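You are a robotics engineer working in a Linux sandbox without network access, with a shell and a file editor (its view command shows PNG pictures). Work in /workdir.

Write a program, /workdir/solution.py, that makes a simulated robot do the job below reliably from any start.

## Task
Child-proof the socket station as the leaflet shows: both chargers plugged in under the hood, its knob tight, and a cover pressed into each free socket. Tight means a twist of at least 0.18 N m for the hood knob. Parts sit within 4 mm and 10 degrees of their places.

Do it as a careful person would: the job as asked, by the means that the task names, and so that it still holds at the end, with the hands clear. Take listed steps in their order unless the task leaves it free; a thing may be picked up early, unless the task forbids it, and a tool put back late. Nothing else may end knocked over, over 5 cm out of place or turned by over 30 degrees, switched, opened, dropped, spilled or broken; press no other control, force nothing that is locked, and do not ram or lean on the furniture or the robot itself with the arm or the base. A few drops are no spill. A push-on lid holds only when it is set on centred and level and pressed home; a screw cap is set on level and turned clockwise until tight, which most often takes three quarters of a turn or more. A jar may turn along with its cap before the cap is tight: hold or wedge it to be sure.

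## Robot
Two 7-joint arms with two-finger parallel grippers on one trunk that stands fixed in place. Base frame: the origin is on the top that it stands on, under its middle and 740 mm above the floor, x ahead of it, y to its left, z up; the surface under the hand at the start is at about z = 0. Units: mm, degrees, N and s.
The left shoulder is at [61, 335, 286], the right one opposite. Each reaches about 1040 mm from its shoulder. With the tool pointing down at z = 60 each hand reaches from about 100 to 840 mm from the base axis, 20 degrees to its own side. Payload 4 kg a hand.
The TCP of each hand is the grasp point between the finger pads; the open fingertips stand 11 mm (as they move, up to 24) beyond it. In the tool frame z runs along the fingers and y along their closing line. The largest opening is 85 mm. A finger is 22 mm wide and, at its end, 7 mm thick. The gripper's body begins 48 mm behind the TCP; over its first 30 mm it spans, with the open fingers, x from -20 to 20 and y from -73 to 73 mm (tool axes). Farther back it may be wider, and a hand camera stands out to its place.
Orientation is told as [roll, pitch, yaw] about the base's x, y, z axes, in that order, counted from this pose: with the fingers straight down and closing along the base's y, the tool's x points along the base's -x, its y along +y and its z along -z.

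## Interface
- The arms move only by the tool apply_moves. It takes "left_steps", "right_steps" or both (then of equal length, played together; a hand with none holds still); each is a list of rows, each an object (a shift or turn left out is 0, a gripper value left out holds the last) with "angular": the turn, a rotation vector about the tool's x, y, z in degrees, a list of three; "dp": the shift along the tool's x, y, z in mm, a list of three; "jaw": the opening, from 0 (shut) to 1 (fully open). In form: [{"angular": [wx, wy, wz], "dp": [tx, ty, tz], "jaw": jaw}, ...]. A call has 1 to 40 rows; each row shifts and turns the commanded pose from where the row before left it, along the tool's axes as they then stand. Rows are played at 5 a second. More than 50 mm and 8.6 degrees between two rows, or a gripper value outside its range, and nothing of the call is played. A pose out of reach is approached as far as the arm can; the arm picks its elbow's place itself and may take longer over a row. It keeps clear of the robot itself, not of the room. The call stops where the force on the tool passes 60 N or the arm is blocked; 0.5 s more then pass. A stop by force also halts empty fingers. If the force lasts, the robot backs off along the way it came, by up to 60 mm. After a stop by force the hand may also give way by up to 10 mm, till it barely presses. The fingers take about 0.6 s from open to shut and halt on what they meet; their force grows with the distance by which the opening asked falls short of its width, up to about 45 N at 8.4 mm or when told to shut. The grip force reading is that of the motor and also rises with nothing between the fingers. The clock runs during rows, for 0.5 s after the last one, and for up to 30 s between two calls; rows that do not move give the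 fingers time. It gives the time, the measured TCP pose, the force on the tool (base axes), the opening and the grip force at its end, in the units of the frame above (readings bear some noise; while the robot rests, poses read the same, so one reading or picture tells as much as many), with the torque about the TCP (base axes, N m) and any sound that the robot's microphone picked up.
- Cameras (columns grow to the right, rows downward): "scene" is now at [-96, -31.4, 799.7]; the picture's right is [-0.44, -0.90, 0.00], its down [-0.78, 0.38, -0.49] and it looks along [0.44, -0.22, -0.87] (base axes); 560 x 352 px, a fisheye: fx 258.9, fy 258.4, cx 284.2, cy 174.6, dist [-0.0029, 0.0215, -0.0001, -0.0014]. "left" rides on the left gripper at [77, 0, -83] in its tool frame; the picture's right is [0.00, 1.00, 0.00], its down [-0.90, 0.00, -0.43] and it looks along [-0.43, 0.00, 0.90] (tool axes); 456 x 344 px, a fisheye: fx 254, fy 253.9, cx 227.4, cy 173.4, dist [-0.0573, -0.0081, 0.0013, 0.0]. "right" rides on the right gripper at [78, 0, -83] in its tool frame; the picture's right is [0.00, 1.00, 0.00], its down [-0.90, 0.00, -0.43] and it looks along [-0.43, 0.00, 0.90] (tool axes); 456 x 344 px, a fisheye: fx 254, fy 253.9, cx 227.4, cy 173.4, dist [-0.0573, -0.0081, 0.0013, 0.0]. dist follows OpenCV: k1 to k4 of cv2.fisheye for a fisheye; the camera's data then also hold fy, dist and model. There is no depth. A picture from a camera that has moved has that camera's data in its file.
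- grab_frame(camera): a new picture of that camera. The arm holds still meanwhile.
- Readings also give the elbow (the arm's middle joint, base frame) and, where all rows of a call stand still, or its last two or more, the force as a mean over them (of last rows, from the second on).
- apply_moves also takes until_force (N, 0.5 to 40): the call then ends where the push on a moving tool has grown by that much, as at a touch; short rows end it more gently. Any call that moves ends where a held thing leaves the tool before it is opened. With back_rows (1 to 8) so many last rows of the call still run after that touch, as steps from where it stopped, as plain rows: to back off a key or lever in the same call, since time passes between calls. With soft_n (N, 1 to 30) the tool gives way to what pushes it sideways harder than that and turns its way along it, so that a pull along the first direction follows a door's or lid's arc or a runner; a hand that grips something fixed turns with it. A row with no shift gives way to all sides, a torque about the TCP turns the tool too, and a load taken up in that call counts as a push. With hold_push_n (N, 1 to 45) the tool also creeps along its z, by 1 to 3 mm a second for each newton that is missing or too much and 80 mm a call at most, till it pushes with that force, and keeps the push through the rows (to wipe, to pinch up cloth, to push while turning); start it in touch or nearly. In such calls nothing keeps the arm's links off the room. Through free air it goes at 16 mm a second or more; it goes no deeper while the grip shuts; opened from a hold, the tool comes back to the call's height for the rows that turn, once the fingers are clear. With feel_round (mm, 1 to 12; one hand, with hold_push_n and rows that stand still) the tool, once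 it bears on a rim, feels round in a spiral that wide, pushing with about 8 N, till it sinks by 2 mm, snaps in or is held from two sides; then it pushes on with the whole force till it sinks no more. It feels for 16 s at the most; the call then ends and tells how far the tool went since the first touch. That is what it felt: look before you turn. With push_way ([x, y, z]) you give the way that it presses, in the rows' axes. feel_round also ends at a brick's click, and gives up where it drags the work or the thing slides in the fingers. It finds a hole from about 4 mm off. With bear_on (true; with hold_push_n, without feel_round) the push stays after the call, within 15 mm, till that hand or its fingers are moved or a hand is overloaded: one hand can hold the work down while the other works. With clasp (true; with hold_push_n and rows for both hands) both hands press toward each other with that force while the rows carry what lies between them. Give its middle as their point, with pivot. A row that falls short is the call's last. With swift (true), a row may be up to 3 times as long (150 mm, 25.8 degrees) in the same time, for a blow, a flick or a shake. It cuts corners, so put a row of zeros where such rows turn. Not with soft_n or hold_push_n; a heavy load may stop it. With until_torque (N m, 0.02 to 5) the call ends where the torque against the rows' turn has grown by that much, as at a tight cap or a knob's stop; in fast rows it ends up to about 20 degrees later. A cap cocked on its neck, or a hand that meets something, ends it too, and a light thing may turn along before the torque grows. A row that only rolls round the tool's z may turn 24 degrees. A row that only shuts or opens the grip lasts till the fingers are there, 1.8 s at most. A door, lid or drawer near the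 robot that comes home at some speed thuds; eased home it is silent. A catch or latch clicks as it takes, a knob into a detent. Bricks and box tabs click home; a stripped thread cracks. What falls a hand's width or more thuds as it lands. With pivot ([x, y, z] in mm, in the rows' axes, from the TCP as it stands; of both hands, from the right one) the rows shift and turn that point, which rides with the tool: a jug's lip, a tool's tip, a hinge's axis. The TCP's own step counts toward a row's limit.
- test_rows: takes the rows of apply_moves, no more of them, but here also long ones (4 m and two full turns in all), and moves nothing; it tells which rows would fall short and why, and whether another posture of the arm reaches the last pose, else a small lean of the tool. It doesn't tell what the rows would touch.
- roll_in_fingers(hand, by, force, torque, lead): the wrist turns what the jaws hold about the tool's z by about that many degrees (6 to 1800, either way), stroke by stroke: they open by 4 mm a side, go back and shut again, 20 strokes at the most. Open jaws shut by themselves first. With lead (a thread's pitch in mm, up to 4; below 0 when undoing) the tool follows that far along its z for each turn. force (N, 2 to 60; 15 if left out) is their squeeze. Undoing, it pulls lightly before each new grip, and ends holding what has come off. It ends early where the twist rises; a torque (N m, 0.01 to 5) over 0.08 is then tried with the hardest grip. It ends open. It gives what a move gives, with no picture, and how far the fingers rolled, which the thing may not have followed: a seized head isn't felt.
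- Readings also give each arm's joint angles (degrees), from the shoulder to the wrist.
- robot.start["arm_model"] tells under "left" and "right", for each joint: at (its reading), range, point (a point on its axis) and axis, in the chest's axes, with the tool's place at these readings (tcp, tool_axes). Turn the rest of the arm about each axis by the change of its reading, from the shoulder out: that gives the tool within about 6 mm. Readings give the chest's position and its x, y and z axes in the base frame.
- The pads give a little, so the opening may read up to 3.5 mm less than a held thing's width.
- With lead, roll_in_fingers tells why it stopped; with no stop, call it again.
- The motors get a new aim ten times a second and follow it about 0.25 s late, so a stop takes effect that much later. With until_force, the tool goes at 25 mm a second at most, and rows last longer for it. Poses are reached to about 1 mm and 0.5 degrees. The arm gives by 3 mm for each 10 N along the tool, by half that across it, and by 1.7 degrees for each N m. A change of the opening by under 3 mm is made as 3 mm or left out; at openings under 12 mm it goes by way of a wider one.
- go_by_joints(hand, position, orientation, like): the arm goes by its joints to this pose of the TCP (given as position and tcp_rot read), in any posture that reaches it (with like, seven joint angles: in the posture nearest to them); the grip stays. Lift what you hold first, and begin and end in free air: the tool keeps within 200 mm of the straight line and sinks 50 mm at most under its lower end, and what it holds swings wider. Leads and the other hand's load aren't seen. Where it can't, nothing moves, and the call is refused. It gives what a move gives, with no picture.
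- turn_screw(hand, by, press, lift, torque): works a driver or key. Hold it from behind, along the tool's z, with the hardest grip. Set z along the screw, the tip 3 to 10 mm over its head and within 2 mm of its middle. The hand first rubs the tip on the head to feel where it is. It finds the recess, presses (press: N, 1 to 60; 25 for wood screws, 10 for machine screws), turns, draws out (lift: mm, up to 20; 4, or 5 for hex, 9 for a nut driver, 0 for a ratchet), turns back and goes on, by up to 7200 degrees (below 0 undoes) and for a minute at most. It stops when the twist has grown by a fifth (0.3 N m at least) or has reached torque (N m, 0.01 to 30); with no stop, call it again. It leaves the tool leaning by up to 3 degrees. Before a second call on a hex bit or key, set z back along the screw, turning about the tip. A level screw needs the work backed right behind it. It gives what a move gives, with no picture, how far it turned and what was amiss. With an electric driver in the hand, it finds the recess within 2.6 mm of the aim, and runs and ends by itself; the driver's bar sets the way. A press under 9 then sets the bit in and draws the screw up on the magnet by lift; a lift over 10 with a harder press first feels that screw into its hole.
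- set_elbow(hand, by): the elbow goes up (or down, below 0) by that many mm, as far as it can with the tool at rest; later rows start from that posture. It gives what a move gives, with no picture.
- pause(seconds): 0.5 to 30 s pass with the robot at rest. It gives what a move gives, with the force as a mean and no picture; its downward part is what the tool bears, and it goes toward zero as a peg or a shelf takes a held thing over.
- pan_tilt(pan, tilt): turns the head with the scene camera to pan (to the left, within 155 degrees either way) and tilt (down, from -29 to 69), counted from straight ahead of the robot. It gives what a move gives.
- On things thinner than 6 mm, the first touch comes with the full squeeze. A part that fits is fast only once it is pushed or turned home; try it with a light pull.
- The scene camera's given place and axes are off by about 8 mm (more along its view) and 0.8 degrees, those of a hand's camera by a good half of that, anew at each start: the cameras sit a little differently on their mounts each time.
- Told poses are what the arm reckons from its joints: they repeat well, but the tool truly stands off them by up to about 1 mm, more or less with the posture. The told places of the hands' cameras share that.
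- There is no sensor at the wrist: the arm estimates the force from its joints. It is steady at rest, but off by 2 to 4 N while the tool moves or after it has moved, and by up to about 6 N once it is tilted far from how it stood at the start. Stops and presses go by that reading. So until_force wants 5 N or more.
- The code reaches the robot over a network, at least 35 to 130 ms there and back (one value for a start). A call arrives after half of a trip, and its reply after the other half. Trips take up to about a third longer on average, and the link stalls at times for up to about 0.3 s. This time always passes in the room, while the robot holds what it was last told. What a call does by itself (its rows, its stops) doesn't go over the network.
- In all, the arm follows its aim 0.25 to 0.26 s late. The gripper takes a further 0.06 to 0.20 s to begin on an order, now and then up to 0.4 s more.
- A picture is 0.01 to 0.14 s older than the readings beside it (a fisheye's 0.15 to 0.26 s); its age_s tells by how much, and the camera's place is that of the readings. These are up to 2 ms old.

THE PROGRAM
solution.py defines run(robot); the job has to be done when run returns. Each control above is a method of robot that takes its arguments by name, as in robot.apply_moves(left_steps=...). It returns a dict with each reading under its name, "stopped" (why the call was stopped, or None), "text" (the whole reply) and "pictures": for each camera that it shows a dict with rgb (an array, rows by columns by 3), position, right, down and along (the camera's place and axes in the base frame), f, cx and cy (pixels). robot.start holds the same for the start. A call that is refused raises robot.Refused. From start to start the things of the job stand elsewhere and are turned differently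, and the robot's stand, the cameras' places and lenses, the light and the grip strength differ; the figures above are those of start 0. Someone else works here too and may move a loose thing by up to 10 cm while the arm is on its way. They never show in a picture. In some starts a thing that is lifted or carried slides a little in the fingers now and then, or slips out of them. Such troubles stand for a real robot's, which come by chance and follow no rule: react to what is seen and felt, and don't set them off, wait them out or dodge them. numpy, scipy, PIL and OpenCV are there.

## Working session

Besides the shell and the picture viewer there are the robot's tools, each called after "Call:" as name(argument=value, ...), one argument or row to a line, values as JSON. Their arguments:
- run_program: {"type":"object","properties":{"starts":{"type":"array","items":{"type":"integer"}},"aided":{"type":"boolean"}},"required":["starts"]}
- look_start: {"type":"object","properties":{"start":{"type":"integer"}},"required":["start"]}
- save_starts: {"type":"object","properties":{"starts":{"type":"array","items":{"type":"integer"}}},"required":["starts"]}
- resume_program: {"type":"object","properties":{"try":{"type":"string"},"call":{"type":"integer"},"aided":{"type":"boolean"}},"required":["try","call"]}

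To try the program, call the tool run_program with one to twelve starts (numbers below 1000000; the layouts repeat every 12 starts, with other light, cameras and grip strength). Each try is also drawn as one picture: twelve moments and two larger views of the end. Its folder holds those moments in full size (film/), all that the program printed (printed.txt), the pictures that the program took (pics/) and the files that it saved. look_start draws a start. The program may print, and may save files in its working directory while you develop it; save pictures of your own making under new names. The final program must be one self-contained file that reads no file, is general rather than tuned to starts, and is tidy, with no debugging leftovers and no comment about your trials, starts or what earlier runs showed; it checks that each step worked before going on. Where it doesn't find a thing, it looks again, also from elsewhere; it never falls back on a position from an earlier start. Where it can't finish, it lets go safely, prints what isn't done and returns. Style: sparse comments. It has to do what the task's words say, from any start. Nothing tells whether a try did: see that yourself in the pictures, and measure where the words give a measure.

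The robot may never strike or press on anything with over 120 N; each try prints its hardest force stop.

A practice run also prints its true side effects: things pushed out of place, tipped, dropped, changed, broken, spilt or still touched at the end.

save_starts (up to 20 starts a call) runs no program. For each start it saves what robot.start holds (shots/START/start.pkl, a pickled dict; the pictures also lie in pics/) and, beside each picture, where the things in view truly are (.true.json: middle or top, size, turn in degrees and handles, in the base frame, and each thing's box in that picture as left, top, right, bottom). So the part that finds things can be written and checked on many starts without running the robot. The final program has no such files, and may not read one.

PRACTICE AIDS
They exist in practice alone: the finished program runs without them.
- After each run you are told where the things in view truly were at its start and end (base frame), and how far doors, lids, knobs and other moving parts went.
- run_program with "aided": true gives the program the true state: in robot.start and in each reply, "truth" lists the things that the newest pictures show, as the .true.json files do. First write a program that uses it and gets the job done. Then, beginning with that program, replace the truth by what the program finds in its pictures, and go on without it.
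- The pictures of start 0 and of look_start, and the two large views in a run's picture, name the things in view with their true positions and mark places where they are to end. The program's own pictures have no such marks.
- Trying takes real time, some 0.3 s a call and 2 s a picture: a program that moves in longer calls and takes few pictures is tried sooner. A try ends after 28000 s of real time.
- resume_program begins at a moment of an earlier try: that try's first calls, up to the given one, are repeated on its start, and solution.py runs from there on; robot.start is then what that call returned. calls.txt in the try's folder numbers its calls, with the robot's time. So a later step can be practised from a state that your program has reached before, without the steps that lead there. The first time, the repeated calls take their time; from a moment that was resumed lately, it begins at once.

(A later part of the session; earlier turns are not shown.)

```bash
cd /workdir && cat src/c_find.py
```

```text
def find_blocks(view):
    """The two white socket blocks, the left one first, as poses of their faces."""
    x, y = grid((76, 84), 4)
    template = cv2.GaussianBlur(patch(x, y, (0, 0), (60, 68)), (0, 0), 1)
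    hits = match(view, view.rgb.min(2), pose([300, 0, FACE]), np.array([260, 420]), template, 4, 10,
                 range(-40, 41, 10), count=2, spacing=120)
    if len(hits) < 2 or hits[1][0] < 0.6:
        return None
    return sorted((T for _, T in hits), key=lambda T: -T[1, 3])


def find_leaflet(view, blocks):
    """The leaflet, from the foot of its sheet behind the blocks."""
    x, y = grid((32, 232), 4)
    template = patch(x, y, (32, 0), (32, 210))
    red, green, _ = np.moveaxis(cv2.GaussianBlur(view.rgb, (0, 0), 1) + 8, -1, 0)
    paper = np.log(green) + 4 * np.clip(np.log(green / red), -0.2, 0.05)
    behind = np.mean([T[:3, 3] for T in blocks], 0) + [230, 0, -FACE]
    hits = match(view, paper, pose(behind), np.array([140, 260]), template, 4, 0.05, range(-30, 31, 3))
    return Thing(LEAFLET, hits[0][1] @ pose(pitch=27)) if hits and hits[0][0] > 0.5 else None


def find_rail(view, rider):
    """The rail under a part that seems to stand at pose `rider`."""
    x, y = grid((32, 125), 1.5)
    template = patch(x, y, (0, 0), (22, 115)) - patch(x, y, (0, 0), (8, 105))
    image = np.clip(view.likeness(RAIL), 0, 2) * (view.likeness(COVER) < 1)
    hits = match(view, image, rider, np.array([4.5, 105]), template, 1.5, 0.3, range(0, 180, 4))
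    if hits:
        hits = match(view, image, hits[0][1], 6, template, 1.5, 0.3, np.arange(-4, 4.1, 0.5))
    print("   rail", hits and (round(hits[0][0], 2), hits[0][1][:2, 3], round(yaw_of(hits[0][1]), 1)))  #D
    return raised(hits[0][1], -RAIL.size[2]) if hits and hits[0][0] > 0.3 else None


def find_blobs(view, shape, z):
    """Rough poses of all patches with the shape's colour and size, for a foot at height z."""
    mask = ((view.likeness(shape) > 1) & (view.hidden == 0)).astype(np.uint8)
    height = z + shape.size[2] * (1 if shape is PORT else 0.6)
    full = shape.size[0] * shape.size[1]
    found = []
    for contour in cv2.findContours(mask, cv2.RETR_EXTERNAL, cv2.CHAIN_APPROX_NONE)[0]:
        places = view.at(contour[:, 0], height)[:, :2].astype(np.float32)
        if len(places) > 7 and 0.25 * full < cv2.contourArea(cv2.convexHull(places)) < 3 * full:
            centre, sides, angle = cv2.minAreaRect(places)
            found.append(pose([*centre, z], angle + 90 * (sides[0] < sides[1])))
    return found


def find_strays(view, shape, near):
    """Points on the lines of sight to parts that may lie round `near`, the likeliest first."""
    view.hidden[200:] = 1
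    if shape is not CHARGER:
        points = [T[:3, 3] + 1.2 * shape.middle for T in find_blobs(view, shape, 0)]
        return sorted((p for p in points if norm(p - near) < 220), key=lambda p: norm(p - near))
    x, y = grid((36, 36), 3)
    template = cv2.GaussianBlur((np.hypot(x, y) < 21).astype(np.float32), (0, 0), 1)
    image = np.clip(view.likeness(shape) * (1 - view.hidden), 1.2, 2).astype(np.float32)
    hits = match(view, image, pose([*near[:2], 25]), 170, template, 3, 0.3, count=3, spacing=30)
    return [T[:3, 3] for score, T in hits if score > 0.42]


def socket_spots(pitch):
    return [(x, y * pitch) for x in (30, -30) for y in (1, -1)]


def find_face(view, near):
    """A block's face by its pattern of plates, as (score, pose, half the pitch of its columns)."""
    x, y = grid((54, 60), 1)
    hits = []
    for pitch in (30, 34):
        template = np.zeros(x.shape, np.float32)
        for sx, sy in socket_spots(pitch):
            template -= patch(x, y, (sx, sy), (20, 20))
            template -= 4 * sum(patch(x, y, (sx + d, sy), (1.2, 3.75)) for d in (SLOT, -SLOT))
        found = match(view, view.grey, near, 30, cv2.GaussianBlur(template, (0, 0), 1.2), 1, 3, range(-12, 13, 2))
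        hits += [(*hit, pitch) for hit in found]
    return max(hits, key=lambda hit: hit[0], default=(0, near, 0))


def find_slots(view, face, pitch, reach=2.5):
    """The open slots of a block, as (point on its face, pixel)."""
    x, y = grid((4, 6.4), 0.4)
    template = -cv2.GaussianBlur(patch(x, y, (0, 0), (1.1, 3.75)), (0, 0), 1.8)
    seen = []
    for (sx, sy), d in itertools.product(socket_spots(pitch), (SLOT, -SLOT)):
        point = [sx + d, sy, 0]
        for score, T in match(view, view.grey, face @ pose(point), reach, template, 0.4, 4):
            if score > 0.8 and view.inside(view.project(T[:3, 3]), 12):
                seen.append((point, view.project(T[:3, 3])))
    return seen


def solve_mount(sightings, face):
    """The camera's mounting error and the block's pose, from slots seen from several sides.
    Each picture is also allowed a small error of the arm."""
    doubt = np.array([3] * 3 + [0.4] * 3 + [50] * 3 + ([0.4] * 3 + [0.1] * 3) * len(sightings))

    def unpack(x):
        return twist(x[:6]), face @ pose([x[6], x[7], 0], x[8])

    def misses(x):
        mount, block = unpack(x)
        seen = [view.correct(mount @ twist(own)).project(apply(block, points)) - pixels
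                for (view, points, pixels), own in zip(sightings, x[9:].reshape(-1, 6))]
        return np.r_[np.vstack(seen).ravel(), 0.2 * x / doubt]

    result = least_squares(misses, 0 * doubt, loss="soft_l1", f_scale=0.3)
    return (*unpack(result.x), np.median(abs(result.fun[:-len(doubt)])))


def refine_face(view, face, pitch, free=False):
    """The block's pose as this picture shows it, and how many slots told so."""
    seen = find_slots(view, face, pitch)
    if len(seen) < 2:
        return face, 0
    points, pixels = map(np.array, zip(*seen))

    def misses(x):
        moved = face @ pose([x[0], x[1], 0], x[2])
        return np.r_[(view.project(apply(moved, points)) - pixels).ravel(), x[:2] / 4, x[2] * (0.1 if free else 2)]

    x = least_squares(misses, np.zeros(3), loss="soft_l1", f_scale=0.4).x
    return face @ pose([x[0], x[1], 0], x[2]), len(seen)


class Clue:
    """What one picture shows of a part near a point, laid on a plane across the line of sight."""

    def __init__(self, view, shape, point):
        def laid(image):
            return view.flat(image.astype(np.float32), plane, [64 * self.step] * 2, self.step)[0]

        def vote(likeness):
            return np.clip(2 * (laid(likeness) - 1), -1, 1) * shown

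        self.shape, self.eye, self.step = shape, view.eye, shape.size[0] / 55
        self.range = norm(point - view.eye)
        plane = frame(unit(np.cross(point - view.eye, [0, 0, 1])), point - view.eye, point)
        self.back, shown = inv(plane), laid(1 - view.hidden)
        self.body = vote(view.likeness(shape))
        self.blades = vote(view.coolness()) if shape is CHARGER else self.body
        dark = 6 * (1 - view.grey / (cv2.medianBlur(view.grey.astype(np.uint8), 15) + 1.0))
        self.marks = vote(cv2.dilate(view.likeness(PORT) if shape is CHARGER else dark, np.ones((3, 3))))
        down, across = np.gradient(cv2.GaussianBlur(np.log(laid(view.rgb) + 15), (0, 0), 1), axis=(0, 1))
        slope = ((across + 1j * down) ** 2).mean(2)
        self.edges = gaussian_filter(slope / (abs(slope) + 0.025 ** 2) * shown, 1)

    def hull(self, T, points):
        q = apply(self.back @ T, points)
        cells = q[:, 1::-1] * self.range / (self.range + q[:, 2:]) / self.step + 64
        return cv2.convexHull(cells.astype(np.float32))[:, 0]

    @staticmethod
    def read(image, cells):
        cells = np.clip(cells.round().astype(int), 0, 128)
        return image[cells[..., 1], cells[..., 0]]

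    def on_edges(self, hull, skip=None):
        """The length of a polygon that runs along edges."""
        sides = np.roll(hull, -1, 0) - hull
        cells = hull + np.linspace(0.06, 0.94, 8)[:, None, None] * sides
        along = sides @ [1, 1j]
        weights = 1 if skip is None else self.read(skip, cells) != 1
        return -(self.read(self.edges, cells) * weights * along.conj() ** 2 / (abs(along) + 1e-6)).real.sum() / 8

    def score(self, T):
        """How well a part at T explains the picture, by its outline, its blades and its marks."""
        mask = np.zeros(self.body.shape, np.uint8)
        body, blades = self.hull(T, self.shape.corners), [self.hull(T, prong) for prong in self.shape.prongs]
        for label, hull in [(2, blade) for blade in blades] + [(1, body)]:
            cv2.fillConvexPoly(mask, (hull * 16).astype(np.int32), label, shift=4)
        total = self.body[mask == 1].sum() * (0.3 if self.shape is CHARGER else 1) + self.blades[mask == 2].sum()
        behind = T[:3, 2] @ (self.eye - T[:3, 3]) > 0
        total += 5 * (self.on_edges(body) + sum(self.on_edges(blade, mask if behind else None) for blade in blades))
        for mark in self.shape.marks:
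            facing = (1 if mark[2] else -1) * T[:3, 2] @ unit(self.eye - apply(T, mark)[0])
            total += 150 * np.clip(facing - 0.2, 0, 0.5) * self.read(self.marks, self.hull(T, [mark])[0])
        return total


def find_middle(views, shape, near):
    """The point round `near` that has the part's colour in all pictures."""
    steps = np.arange(-48, 49, 4)
    points = np.stack(np.meshgrid(near[0] + steps, near[1] + steps, np.arange(6, 110, 4)), -1).reshape(25, -1, 3)
    total = 0
    for view in views:
        image = np.where(view.hidden > 0, 0.4, np.clip(view.likeness(shape) - 0.9, 0, 1) ** (2 if shape is CHARGER else 0.3)).astype(np.float32)
        blur = 0.35 * shape.size[1] * view.focal[0] / norm(near - view.eye)
        total = total + view.sample(cv2.GaussianBlur(image, (0, 0), blur), view.project(points))
    return points.reshape(-1, 3)[(total - norm(points - near) / 100).argmax()]


def find_fallen(views, shape, near):
    """The pose of a part that lies anyhow, and the share of its outline that lies on edges."""
    middle = find_middle(views, shape, near)
    clues = [Clue(view, shape, middle) for view in views]
    foot, rng = pose(-shape.middle), np.random.default_rng(0)
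    solid = np.vstack([shape.corners, *shape.prongs])

    def score(M):
        sunk = max(-1.5 - apply(M @ foot, solid)[:, 2].min(), 0)
        return sum(clue.score(M @ foot) for clue in clues) - 100 * sunk

    def climb(M, size, tries):
        best = score(M)
        for scale in np.geomspace(size, size / 4, tries):
            trial = M @ twist(rng.normal(0, scale, 6) * [1, 1, 1, 3, 3, 3] * (rng.random(6) < 0.5))
            value = score(trial)
            if value > best:
                best, M = value, trial
        return M

    def sift(poses, *rounds):
        for count, size, tries in rounds:
            poses = [climb(M, size, tries) for M in sorted(poses, key=score, reverse=True)[:count]]
        return max(poses, key=score)

    starts = [pose(middle + rng.normal(0, 4, 3), yaw, tilt) @ pose(yaw=spin) for tilt in (0, 25, 50, 90, 135, 180)
              for yaw in range(0, 360, 10) for spin in (0, 90)]
    M = sift(starts, (24, 5, 60), (5, 2, 120))
    turns = ([pose(yaw=spin, roll=flip) for spin in range(0, 180, 10) for flip in (0, 180)] if shape.round
             else [twist(np.r_[0, 0, 0, turn]) for turn in Rotation.create_group("O").as_rotvec(degrees=True)])
    M = sift([M @ turn for turn in turns], (12, 1.5, 60), (3, 0.8, 120))
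    return fit(views, shape, M @ foot, (2, 2, 2, 4, 4, 0 if shape.round else 4), (2, 2), M)
```

```bash
cd /workdir && cat src/d_arm.py
```

```text
def fingertip(opening):
    """How far the fingertips stand beyond the TCP."""
    return np.interp(opening, [0, 20, 33, 44, 54, 70, 85], [23.8, 24.3, 23.1, 22.1, 20.2, 16.1, 11.1])


def hand_spheres(opening):
    """The hand as spheres (x, y, z, radius) in the tool frame."""
    tip, half = fingertip(opening), opening / 2
    balls = []
    for side in (1, -1):
        balls += [(x, side * (half + 3.5), tip - back, 3.5) for x in (-7.5, 0, 7.5) for back in (3.5, 14, 25)]
        balls += [(0, side * (half + 10), tip - 42, 12), (0, side * (half + 13), -45, 20),
                  (0, side * 28, -70, 32), (77, side * 28, -92, 22)]
    balls += [(77, 0, -92, 22)] + [(0, 0, z, 48) for z in (-120, -170, -220, -270, -310)]
    return np.array(balls, float)


def hands_gap(A, B, opening):
    """The gap between two open hands, at pose A and at each of the poses B."""
    balls = hand_spheres(opening)
    spans = norm(apply(A, balls[:, :3])[:, None] - apply(B, balls[:, :3])[:, None])
    return (spans - balls[:, 3] - balls[:, 3:]).min((1, 2))


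def beyond(value, limit, scale):
    return (np.maximum(value - limit, 0) / scale) ** 2


class Arm:
    """One arm: its geometry, and moves that keep track of the commanded pose."""

    def __init__(self, robot, name):
        self.robot, self.name, self.reply = robot, name, robot.start
        model = robot.start["arm_model"][name]
        points = np.array(model["point"]) @ np.array(robot.start["chest axes"]) + robot.start["chest position"]
        self.shoulder = np.r_[points[0, :2], points[1, 2]]
        self.links = norm(np.diff(np.array(model["point"][1::2] + [model["tcp"]]), axis=0))
        self.sense = np.sign(model["axis"][0][2]) * np.array([1, 0, -1, 0, -1, 0, -1]) + [0, 1, 0, 1, 0, 1, 0]
        self.side = np.sign(self.shoulder[1])
        self.aim = self.measured
        self.mount = np.eye(4)
        self.faces = {}
        self.held, self.bias = None, np.eye(4)
        self.parked = False

    def read(self, key):
        return self.reply[f"{self.name}_{key}"]

    @property
    def measured(self):
        return pose(self.read("position"), *self.read("tcp_rot")[::-1]) @ DOWN

    @property
    def force(self):
        return np.array(self.read("contact_force"))

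    @property
    def load(self):
        return self.measured @ self.held.T

    def carrying(self, T):
        """The tool's pose with the held part at T."""
        return T @ inv(self.held.T)

    def shift_load(self, shift):
        self.held.T = inv(self.measured) @ shifted(self.load, shift)

    def joints_for(self, T):
        """Joint angles for tool poses with the elbow up; nan where out of reach."""
        upper, fore, hand = self.links
        wrist = T[..., :3, 3] - hand * T[..., :3, 2] - self.shoulder
        with np.errstate(invalid="ignore"):
            bend = np.arccos((norm(wrist) ** 2 - upper ** 2 - fore ** 2) / (2 * upper * fore))
        swing = np.arctan2(wrist[..., 1], wrist[..., 0])
        lean = np.arctan2(norm(wrist[..., :2]), wrist[..., 2]) - np.arctan2(
            fore * np.sin(bend), upper + fore * np.cos(bend))
        forearm = Rotation.from_euler("ZY", np.stack([swing, np.nan_to_num(lean + bend)], -1)).as_matrix()
        M = np.swapaxes(forearm, -1, -2) @ T[..., :3, :3] * [-1, -1, 1]
        angles = [swing, lean, 0 * swing, bend, np.arctan2(M[..., 1, 2], M[..., 0, 2]),
                  np.arccos(np.clip(M[..., 2, 2], -1, 1)), np.arctan2(M[..., 2, 1], -M[..., 2, 0])]
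        return np.degrees(np.stack(angles, -1)) * self.sense

    def pose_for(self, joints):
        q = np.asarray(joints) * self.sense
        T = pose(self.shoulder, q[0], q[1])
        for length, (turn, bend) in zip(self.links, (q[2:4], q[4:6], (q[6] + 180, 0))):
            T = T @ pose([0, 0, length], turn, bend)
        return T

    def strain(self, T):
        """A cost that grows toward the limits of the joints and of the wrist's room between the
        side wall and the other arm, and is infinite at them."""
        out = self.side * (T[..., 1, 3] - self.links[2] * T[..., 1, 2])
        bend, roll, wrist, spin = np.moveaxis(abs(self.joints_for(T)[..., 3:]), -1, 0)
        cost = (beyond(bend, 130, 6) + beyond(-bend, -40, 10) + beyond(spin, 135, 15) + beyond(roll, 70, 25)
                + beyond(-wrist, -25, 8) + beyond(wrist, 100, 6) + beyond(out, 440, 20) + beyond(-out, 280, 25))
        fine = (bend > 14) & (bend < 143) & (spin < 165) & (roll < 150) & (wrist > 8) & (wrist < 113)
        return np.where(fine & (out < 500), cost, np.inf)

    def rows(self, T, step):
        shift, turn = T[:3, 3] - self.aim[:3, 3], turn_between(self.aim, T)
        count = int(np.ceil(max(norm(shift) / step, norm(turn) / 6, 1)))
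        axes = [(self.aim @ twist(np.r_[0, 0, 0, turn * i / count]))[:3, :3] for i in range(count)]
        return [{"dp": (shift @ R / count).tolist(), "angular": (turn / count).tolist()} for R in axes]

    def play(self, rows, **options):
        self.reply = self.robot.apply_moves(**{f"{self.name}_steps": rows}, **options)
        return self.reply["stopped"]

    def reaches(self, T):
        return "every row" in self.robot.test_rows(**{f"{self.name}_steps": self.rows(T, 40)})["text"]

    def push(self, T, step, **options):
        """A straight move that may meet something. Tells whether it was stopped."""
        stopped = self.play(self.rows(T, step) + [{}], **options)
        self.aim = self.measured if stopped else T
        log(self, "push", T)  #D
        self.check_grip()
        return stopped

    def slide(self, T, step=25):
        """A straight move through free air."""
        for _ in range(3):
            stopped = self.push(T, step)
            if not stopped and norm(self.measured[:3, 3] - T[:3, 3]) < 2:
                return
            self.aim = self.measured
            if stopped:
                break
        raise Trouble(f"the {self.name} hand did not get where it was sent")

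    def bear_down(self, force, rest):
        """Pushes down with about that force, giving way sideways. Tells whether something snapped in."""
        felt = self.force - rest
        self.push(shifted(self.aim, [0.2 * felt[0], 0.2 * felt[1], 0.45 * (felt[2] - force)]), 3)
        return "snap" in self.reply["text"]

    def swing(self, T):
        """A move by the joints."""
        angles = Rotation.from_matrix((T @ DOWN)[:3, :3]).as_euler("xyz", degrees=True)
        try:
            self.reply = self.robot.go_by_joints(hand=self.name, position=T[:3, 3].tolist(),
                                                 orientation=angles.tolist(), like=self.joints_for(T).tolist())
        except self.robot.Refused as why:
            raise Blocked(str(why)) from why
        arrived = not self.reply["stopped"] and norm(self.measured[:3, 3] - T[:3, 3]) < 5
        self.aim = T if arrived else self.measured
        log(self, "swing", T)  #D
        self.check_grip()
        if not arrived:
            raise Trouble(f"the {self.name} arm was stopped on its way")

    def jaw(self, opening):
        self.play([{"jaw": opening / 85}, {}])
        log(self, "jaw", self.aim)  #D

    def roll(self, angle, **options):
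        self.reply = self.robot.roll_in_fingers(hand=self.name, by=angle, force=20, **options)
        self.aim = self.measured
        log(self, "roll", self.aim)  #D

    def check_grip(self):
        if self.held and ("left the tool" in self.reply["text"] or self.read("width") < 8):
            name, self.held = self.held.shape.name, None
            raise Trouble(f"the {name} slipped out of the fingers")

    def look(self):
        self.reply = self.robot.pause(seconds=0.5)
        self.check_grip()
        view = View(self.robot.grab_frame(camera=self.name)["pictures"][self.name], self.measured, self.mount)
        log(self, "look", self.aim)  #D
        return view

    def spheres(self, opening=None):
        balls = hand_spheres(self.read("width") if opening is None else opening)
        if self.held:
            shape = self.held.shape
            points = apply(self.held.T, np.vstack([shape.corners[::3], *shape.prongs]))
            balls = np.vstack([balls, np.c_[points, np.zeros(len(points))]])
        return balls

    def route(self, A, B, depth=2):
        """Poses to pass so that moves by the joints stay near the straight line from A to B."""
        middle = self.pose_for((self.joints_for(A) + self.joints_for(B)) / 2)
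        stray = (A[:3, 3] + B[:3, 3]) / 2 - middle[:3, 3]
        via = shifted(middle, stray)
        if depth == 0 or norm(stray * [1, 1, 2]) < 30 or self.strain(via) > 8:
            return [B]
        return self.route(A, via, depth - 1) + self.route(via, B, depth - 1)

    def sweep(self, stops):
        joints = self.joints_for(np.array(stops))
        return np.array([self.pose_for(q) for a, b in zip(joints, joints[1:]) for q in np.linspace(a, b, 20)])
```

```bash
cd /workdir && cat src/e_job.py
```

```text
@dataclass(frozen=True)
class Grip:
    """How a part is taken: the pads' middle line crosses its axis at `level`, and their lowest
    corner stays `gap` over its foot."""
    width: float
    opening: float
    level: float
    gap: float
    turns: tuple


ANY_TURN = tuple(range(0, 360, 15))
GRIPS = {COVER: Grip(33, 45, 6, 1.9, ANY_TURN), CHARGER: Grip(34, 43, 24, 13, (0, 180)),
         HOOD: Grip(54, 70, 39, 30, (0, 180)), KNOB: Grip(30, 44, 10, 4.5, ANY_TURN)}
TILTS = (0, 6, -6, 12, -12, 18, -18, 24, -24, 32, -32, 40, -40)
KNOB_TORQUE = 0.28


def grips_on(shape):
    """All tool poses for taking a part, in the part's frame, with a cost for their tilt."""
    grip, poses, costs = GRIPS[shape], [], []
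    for turn, tilt in itertools.product(grip.turns, TILTS):
        a, aside = np.radians(tilt), np.clip(tilt / 3, -6, 6) * shape.round
        reach = (grip.level - grip.gap - 11 * abs(np.sin(a)) + aside * np.sin(a)) / np.cos(a)
        poses.append(pose([0, 0, grip.level], turn, tilt) @ pose([-aside, 0, fingertip(grip.width) - reach]) @ DOWN)
        costs.append((tilt / 8) ** 2)
    return np.array(poses), np.array(costs)


def holds_on(thing):
    """Tool poses, in the part's frame, that take it from above as it lies, with a cost for their tilt."""
    shape, grip, R = thing.shape, GRIPS[thing.shape], thing.T[:3, :3]
    lines = [R @ pose(yaw=turn)[:3, 1] for turn in grip.turns]
    lines += [side * R[:, 2 if shape is HOOD else 0] for side in (1, -1) if not shape.round]
    poses, costs = [], []
    for line, tilt, aside in itertools.product(lines, (0, 15, -15, 30, -30), (-36, 36) if shape is HOOD else (0,)):
        if abs(line[2]) < 0.9:
            point = frame(line, [0, 0, -1], thing.centre + aside * R[:, 0])
            poses.append(inv(thing.T) @ point @ pose(pitch=tilt) @ pose([0, 0, 4 - fingertip(grip.width)]))
            costs.append((tilt / 10) ** 2)
    return np.array(poses), np.array(costs)


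def take_over_costs(shape, hold):
    """The cost of each proper grip on a part that the other hand has at `hold`."""
    grips, costs = grips_on(shape)
    gap = np.min([hands_gap(hold, grips @ pose([0, 0, -back]), GRIPS[shape].opening) for back in (0, 25)], 0)
    return np.where(gap > 2, costs + beyond(-gap, -18, 2), np.inf)


class Search:
    """The odds, for each offset and turn of a held part, that this is where it goes in."""

    def __init__(self, spread, swing=0.0):
        steps = np.arange(-7, 7.1, 0.5)
        self.cells = np.stack(np.meshgrid(steps, steps, np.arange(-90, 90) if swing else [0], indexing="ij"), -1)
        self.odds = ((1 + (norm(self.cells[..., :2]) / spread) ** 2 / 4) ** -3
                     * (1 + (self.cells[..., 2] / (swing or 1)) ** 2 / 3) ** -2)

    def best(self):
        return self.cells.reshape(-1, 3)[gaussian_filter(self.odds, 1.5, mode="constant").argmax()]

    def rule_out(self, probe, dipped=False):
        """Takes in a miss; `dipped` tells that the blades did find the slots' bevels."""
        turn = abs(self.cells[..., 2] - probe[2])
        off = norm(self.cells[..., :2] - probe[:2]) + SLOT * np.sin(np.radians(turn))
        bevel = np.clip((2.2 - off) / 1.2, 0, 1)
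        self.odds *= 0.04 + (bevel * np.clip((turn - 1.5) / 2, 0.1, 1) if dipped else 1 - bevel)


@dataclass(eq=False)
class Seat:
    """Where a part belongs, in the frame of a block's face."""
    shape: Shape
    block: int
    local: np.ndarray
    filled: bool = False


class Station:
    """What is known of the table, and the looking that keeps it up to date."""

    def __init__(self, robot):
        self.robot = robot
        self.arms = [Arm(robot, "left"), Arm(robot, "right")]
        self.fixed = [Thing(TABLE, pose([0, 0, -100])), Thing(COLUMN, pose())]
        self.fixed += [Thing(COLUMN, pose([*arm.shoulder[:2], 0])) for arm in self.arms]
        self.leaflet, self.head_error = None, np.zeros(3)
        self.faces, self.pitches = [], [0, 0]
        self.seats, self.loose, self.rails, self.doubted = [], [], [], []

    def place_of(self, seat, arm=None):
        return (arm.faces if arm else self.faces)[seat.block] @ seat.local

    def obstacles(self, skip=None):
        things = self.fixed + self.loose + self.rails + [Thing(BLOCK, raised(T, -FACE)) for T in self.faces]
        things += [Thing(seat.shape, self.place_of(seat)) for seat in self.seats if seat.filled]
        return [thing for thing in things + [self.leaflet] if thing and thing is not skip]

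    def gaps(self, poses, balls, skip=None):
        """The gap between the hand at each pose and each obstacle."""
        centres = apply(poses, balls[:, :3])
        return np.stack([(t.distance(centres) - balls[:, 3]).min(-1) for t in self.obstacles(skip)], -1)

    def effort(self, arm, poses, opening, rise=0, skip=None):
        """The cost of working at each pose and coming down to it from `rise` over it."""
        gaps = self.gaps(poses, hand_spheres(opening), skip)
        crowding = np.where(gaps.min(-1) > 0.5, beyond(-gaps, -12, 4).sum(-1), np.inf)
        return np.maximum(arm.strain(poses), arm.strain(raised(poses, rise))) + crowding

    def travel(self, arm, goal):
        self.make_way(arm)
        self.cross(arm, goal)

    def cross(self, arm, goal):
        """Up and away from the arms' columns as far as is needed, across, and down to the goal."""
        def lifted(T, level, room):
            columns = np.array([t.T[:2, 3] for t in self.fixed if t.shape is COLUMN]) - T[:2, 3]
            ahead = max([x + np.sqrt(room ** 2 - y ** 2) for x, y in columns if np.hypot(x, y) < room], default=0)
            options = [shifted(T, [ahead, 0, h]) for h in np.arange(max(level - T[2, 3], 0), -1, -20)]
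            return next((U for U in options if np.isfinite(arm.strain(U))), T)

        best = None
        for room, level in itertools.product((0, 190, 240), (0, 130, 160, 190, 230, 280, 340)):
            first, last = lifted(arm.aim, level, room), lifted(goal, level, room)
            stops = [first] + arm.route(first, last)
            path = np.vstack([np.linspace(arm.aim, first, 8), arm.sweep(stops), np.linspace(last, goal, 8)])
            gaps = self.gaps(path, arm.spheres())
            spare = (gaps - np.minimum(np.minimum(gaps[0], gaps[-1]) - 4, 18)).min()
            if best is None or spare > best[0]:
                best = spare, stops
            if spare >= 0:
                break
        spare, stops = best
        if spare < -12:
            raise Blocked("there is no free way")
        if not np.allclose(stops[0], arm.aim):
            arm.slide(stops[0], 35)
        for T in stops[1:]:
            arm.swing(T)
        if not np.allclose(stops[-1], goal):
            arm.slide(goal, 35)

    def make_way(self, arm):
        for other in self.arms:
            if other is not arm:
                self.park(other)
        if arm.parked:
            arm.swing(self.ready(arm))
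            arm.parked = False

    @staticmethod
    def ready(arm):
        return pose([290, 30 * arm.side, 300], 120 * arm.side) @ DOWN

    def park(self, arm):
        if arm.parked:
            return
        if arm.aim[2, 3] < 270:
            self.cross(arm, self.ready(arm))
        self.stow(arm)

    @staticmethod
    def stow(arm):
        arm.swing(pose([430, 420 * arm.side, 500], 180) @ DOWN)
        arm.parked = True

    def viewpoints(self, arm, point, distance, pitches=(0, 12, 25)):
        """Tool poses that have the point in the free part of the picture, with their cost."""
        sight = pose([-77, 0, 83], pitch=-20) @ pose([0, 0, -distance])
        poses = np.array([pose(point, yaw, pitch) @ pose(-sight[:3, 3]) @ DOWN
                          for yaw in ANY_TURN for pitch in pitches])
        return poses, self.effort(arm, poses, 85) + self.glare(poses)

    @staticmethod
    def glare(poses):
        """A cost for looking away from the robot, where tops mirror the light."""
        return np.maximum(-poses[..., 0, 0], 0) ** 2

    def go_to_one(self, arm, poses, costs):
        """Goes to the cheapest of the poses that the arm can get to, and gives its index."""
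        for i in np.argsort(costs)[:6]:
            if np.isfinite(costs[i]):
                with suppress(Blocked):
                    self.travel(arm, poses[i])
                    return i
        raise Blocked(f"the {arm.name} hand cannot get to where it is needed")

    def look_from(self, arm, poses, costs):
        self.go_to_one(arm, poses, costs)
        return arm.look()

    def look_at(self, point, distance=260, arms=None, pitches=(12, 25)):
        options = [(arm, *self.viewpoints(arm, point, distance, pitches)) for arm in arms or self.arms]
        arm, poses, costs = min(options, key=lambda o: o[2].min() + 2 * o[0].parked)
        self.make_way(arm)
        if arm.read("width") < 80:
            arm.jaw(85)
        return self.look_from(arm, poses, costs)

    def scene(self, pan=0, tilt=62):
        for arm in sorted(self.arms, key=lambda arm: arm.parked):
            self.park(arm)
        self.robot.pan_tilt(pan=pan, tilt=tilt)
        self.robot.pause(seconds=0.5)
        view = View(self.robot.grab_frame(camera="scene")["pictures"]["scene"])
        view.eye = view.eye + self.head_error
        return view

    def in_area(self, view, point):
        """Whether a find lies between the arms and is no picture on the leaflet."""
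        if not (-60 < point[0] < 620 and abs(point[1]) < 550):
            return False
        return not self.leaflet or self.leaflet.distance(np.linspace(view.eye, point, 200)).min() > 8

    def known(self, shape, loose=False):
        things = [Thing(shape, self.place_of(seat)) for seat in self.seats if seat.filled and seat.shape is shape]
        return things + [t for t in self.loose if loose and t.shape is shape and t.state != "glimpsed"]

    def blobs(self, view, shape):
        look, foot = PORT if shape is CHARGER else shape, RAIL.size[2] * bool(shape.blades)
        return [T for T in find_blobs(view.hide(self.known(shape)), look, foot) if self.in_area(view, T[:3, 3])]

    def glimpse(self, view):
        return [Thing(shape, T, "glimpsed") for shape in (COVER, HOOD, KNOB) for T in self.blobs(view, shape)]

    def find_station(self):
        """Finds the blocks, calibrates both hand cameras on their slots, and lays out the seats."""
        for pan, tilt in ((0, 62), (0, 48), (-20, 55), (20, 55)):
            view = self.scene(pan, tilt)
            rough = find_blocks(view)
            if rough:
                break
        else:
            raise Trouble("the socket station is not in sight")
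        self.faces = list(rough)
        self.leaflet = find_leaflet(view, rough)
        self.loose = self.glimpse(view)
        self.fixed += [Thing(Shape("unseen", (120, 136, STUD_TOP + 5)), T) for T in rough]
        for arm, block in zip(self.arms, (1, 0)):
            self.calibrate(arm, block)
            self.measure_block(arm, 1 - block)
        del self.fixed[-2:]
        self.head_error = np.mean([(T - U)[:3, 3] for T, U in zip(self.faces, rough)], 0)
        for thing in self.loose + [self.leaflet] * bool(self.leaflet):
            thing.T = shifted(thing.T, self.head_error)
        self.lay_out_seats()

    def lay_out_seats(self):
        main = int(np.argmax(self.pitches))
        outward = np.sign(apply(inv(self.faces[main]), self.faces[1 - main][:3, 3])[0, 1] * -1)
        post = pose([0, outward * self.pitches[main], 0])
        self.fixed.append(Thing(POST, self.faces[main] @ post))
        for block, pitch in enumerate(self.pitches):
            for x, y in socket_spots(pitch):
                shape = CHARGER if block == main and y * outward > 0 else COVER
                self.seats.append(Seat(shape, block, pose([x, y, 0])))
        self.seats += [Seat(HOOD, main, post), Seat(KNOB, main, raised(post, HOOD.size[2]))]

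    def calibrate(self, arm, block):
        poses, costs = self.viewpoints(arm, self.faces[block][:3, 3], 230, (0, 25))
        spins, tilted = arm.joints_for(poses)[:, 6], np.arange(len(poses)) % 2
        sightings = []
        for i, spin in enumerate((-130, -65, 0, 65, 130, 95, 30, -30, -95)):
            view = self.look_from(arm, poses, costs + ((spins - spin) / 10) ** 2 + 50 * (tilted != i % 2))
            score, face, pitch = find_face(view, self.faces[block])
            slots = find_slots(view, face, pitch, 3.5) if score > 0.4 else []
            print("   face", round(score, 2), face[:2, 3], pitch, len(slots))  #D
            if len(slots) >= 5:
                self.faces[block], self.pitches[block] = face, pitch
                sightings.append((view, *map(np.array, zip(*slots))))
            if len(sightings) >= 5:
                mount, face, miss = solve_mount(sightings, self.faces[block])
                print("   mount", desc(mount), desc(face), miss)  #D
                if miss < 0.4:
                    arm.mount = mount
                    arm.faces[block] = self.faces[block] = face
                    return
        raise Trouble(f"the {arm.name} camera could not be checked on the sockets")

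    def measure_block(self, arm, block):
        poses, costs = self.viewpoints(arm, self.faces[block][:3, 3], 220)
        for _ in range(4):
            view = self.look_from(arm, poses, costs)
            costs = costs + 20 * (norm(poses[:, :3, 0] - arm.aim[:3, 0]) < 0.7)
            score, face, pitch = find_face(view, self.faces[block])
            face[:3, :3] = face[:3, :3] if not self.pitches[block] else self.faces[block][:3, :3]
            face, count = refine_face(view, face, pitch, free=not self.pitches[block])
            print("   block", round(score, 2), desc(face), pitch, count)  #D
            if score > 0.4 and count >= 5:
                arm.faces[block] = face
                if not self.pitches[block]:
                    self.faces[block] = face
                return
        raise Trouble("a socket block could not be measured")

    def stand(self, view, shape, T):
        """The exact pose of a part that rests at about T, if it does."""
        if shape is CHARGER and T[2, 2] > 0.99:
            T = find_port(view, T, 5, range(-20, 21, 5))
            if T is None:
                return None
        T, support = fit([view], shape, T, (8, 8, 0, 0, 0, 0 if shape.round else 6),
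                         (3, 2, 2) if shape is CHARGER else (8, 5, 3, 2, 2))
        print("   stand", shape.name, desc(T), round(support, 2), truth_of(shape, T))  #D
        return T if support > (0.4 if shape is CHARGER else 0.55) else None

    def rail_under(self, view, T):
        rail = find_rail(view, T)
        if rail is not None:
            self.rails = [r for r in self.rails if apart(r.T, rail) > 150] + [Thing(RAIL, rail)]
        return rail

    @staticmethod
    def rides(rail, T):
        return rail is not None and (abs(apply(inv(rail), T[:3, 3])[0, :2]) < [7, 125]).all()

    def take_stock(self, view):
        """Enters every loose part that a hand's picture shows well."""
        rail = None
        for shape in (COVER, CHARGER, HOOD, KNOB):
            for T in self.blobs(view, shape):
                T = self.stand(view, shape, T) if norm(T[:3, 3] - view.eye) < 380 else None
                if T is None or any(t.shape is shape and apart(t.T, T) < 20 for t in self.doubted):
                    continue
                if shape.blades:
                    if not self.rides(rail, T):
                        rail = self.rail_under(view, T)
                    if not self.rides(rail, T):
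                        continue
                    if shape.round:
                        T = pose(T[:3, 3], yaw_of(rail))
                self.loose = [t for t in self.loose if t.shape is not shape or shape.blades and apart(t.T, T) > 30]
                self.loose.append(Thing(shape, T))

    def missing(self, shape):
        return sum(seat.shape is shape for seat in self.seats) - len(self.known(shape, True))

    def survey(self, shape, last_seen=None):
        """Looks the table over anew for the parts of this shape."""
        view = self.scene()
        self.leaflet = find_leaflet(view, self.faces) or self.leaflet
        self.loose = [t for t in self.loose if t.shape is CHARGER and shape is not CHARGER] + self.glimpse(view)
        spots = [t.centre for t in self.loose if t.shape is COVER and shape.blades]
        while spots:
            group = [p for p in spots if norm(p - spots[0]) < 190]
            spots = [p for p in spots if norm(p - spots[0]) >= 190]
            self.take_stock(self.look_at(np.mean(group, 0)))
        spots = [t.centre for t in self.loose if t.shape is shape and t.state == "glimpsed"]
        spots += [np.r_[last_seen[:2], 20]] if last_seen is not None else []
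        spots += [np.array([x, y, 20]) for x in (300, 130, 440) for y in (220, -60, -340)]
        tried = []
        for spot in spots:
            if self.missing(shape) > 0:
                self.hunt(shape, spot, tried)
        self.loose = [t for t in self.loose if t.shape is not shape or t.state != "glimpsed"]
        print("   loose", [(t.shape.name, t.state[0], t.T[:2, 3].round().tolist()) for t in self.loose])  #D

    def hunt(self, shape, spot, tried):
        """Looks round the spot for a part that is missing."""
        with suppress(Blocked):
            view = self.look_at(spot, 280)
            if shape.blades:
                self.take_stock(view)
            finds = find_strays(view.hide(self.known(shape, True)), shape, spot)
            for point in [self.resting_point(view, p, shape) for p in finds if self.in_area(view, p)][:3]:
                if self.missing(shape) > 0 and all(norm(point - other) > 25 for other in tried):
                    tried.append(point)
                    self.study(shape, point)

    def resting_point(self, view, point, shape):
        """About where a part is that shows in the direction of the point."""
        ray = unit(point - view.eye)
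        line = view.eye + np.arange(50, 1500, 3)[:, None] * ray
        solid = np.min([t.distance(line) for t in self.obstacles() if t.shape in (TABLE, BLOCK, RAIL)], 0) < 0
        return line[solid.argmax()] + ray * 0.6 * shape.size[2] / ray[2]

    def in_front(self, point, sight):
        """The things that may hide a part at that point from a camera in the direction `sight`."""
        return [t for t in self.obstacles() if t.shape not in (TABLE, COLUMN, LEAFLET) and t.state != "glimpsed"
                and 0 < t.distance(point + sight) < t.distance(point) < 120]

    def study(self, shape, point):
        """Looks at a find from several sides and enters it as it lies."""
        options = [(arm, *self.viewpoints(arm, point, 140 + shape.size[0], (-35, -27, -18, -5))) for arm in self.arms]
        arm, poses, costs = min(options, key=lambda o: np.sort(np.minimum(o[2], 50))[:40].sum() + 60 * o[0].parked)
        sights = unit(apply(poses, HAND_CAMERA)[:, 0] - point)
        line = point + sights[:, None] * np.arange(25, 150, 8)[:, None]
        hidden = np.min([t.distance(line) for t in self.obstacles() if t.state != "glimpsed"], 0).min(1)
        costs = costs + 40 * (sights[:, 2] - 0.55) + beyond(-hidden, -0.4 * shape.size[1], 4)
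        self.make_way(arm)
        arm.jaw(85)
        views = []
        for _ in range(4):
            i = self.go_to_one(arm, poses, costs)
            views.append(arm.look().hide(self.in_front(point, sights[i]) + self.known(shape, True)))
            costs = costs + 80 * np.maximum(unit(sights[:, :2]) @ unit(sights[i, :2]) - 0.2, 0) ** 2
        T, support = find_fallen(views, shape, point)
        thing = Thing(shape, T, "fallen")
        print("   study", shape.name, "pic", STATE["pics"], point, desc(T), round(support, 2), truth_of(shape, T))  #D
        room = min(t.distance(thing.centre) for t in self.obstacles() if t.state != "glimpsed")
        if support > 0.4 and room > 3:
            self.loose = [t for t in self.loose if t.shape is not shape or t.state != "glimpsed" or apart(t.T, T) > 40]
            self.loose.append(thing)
```

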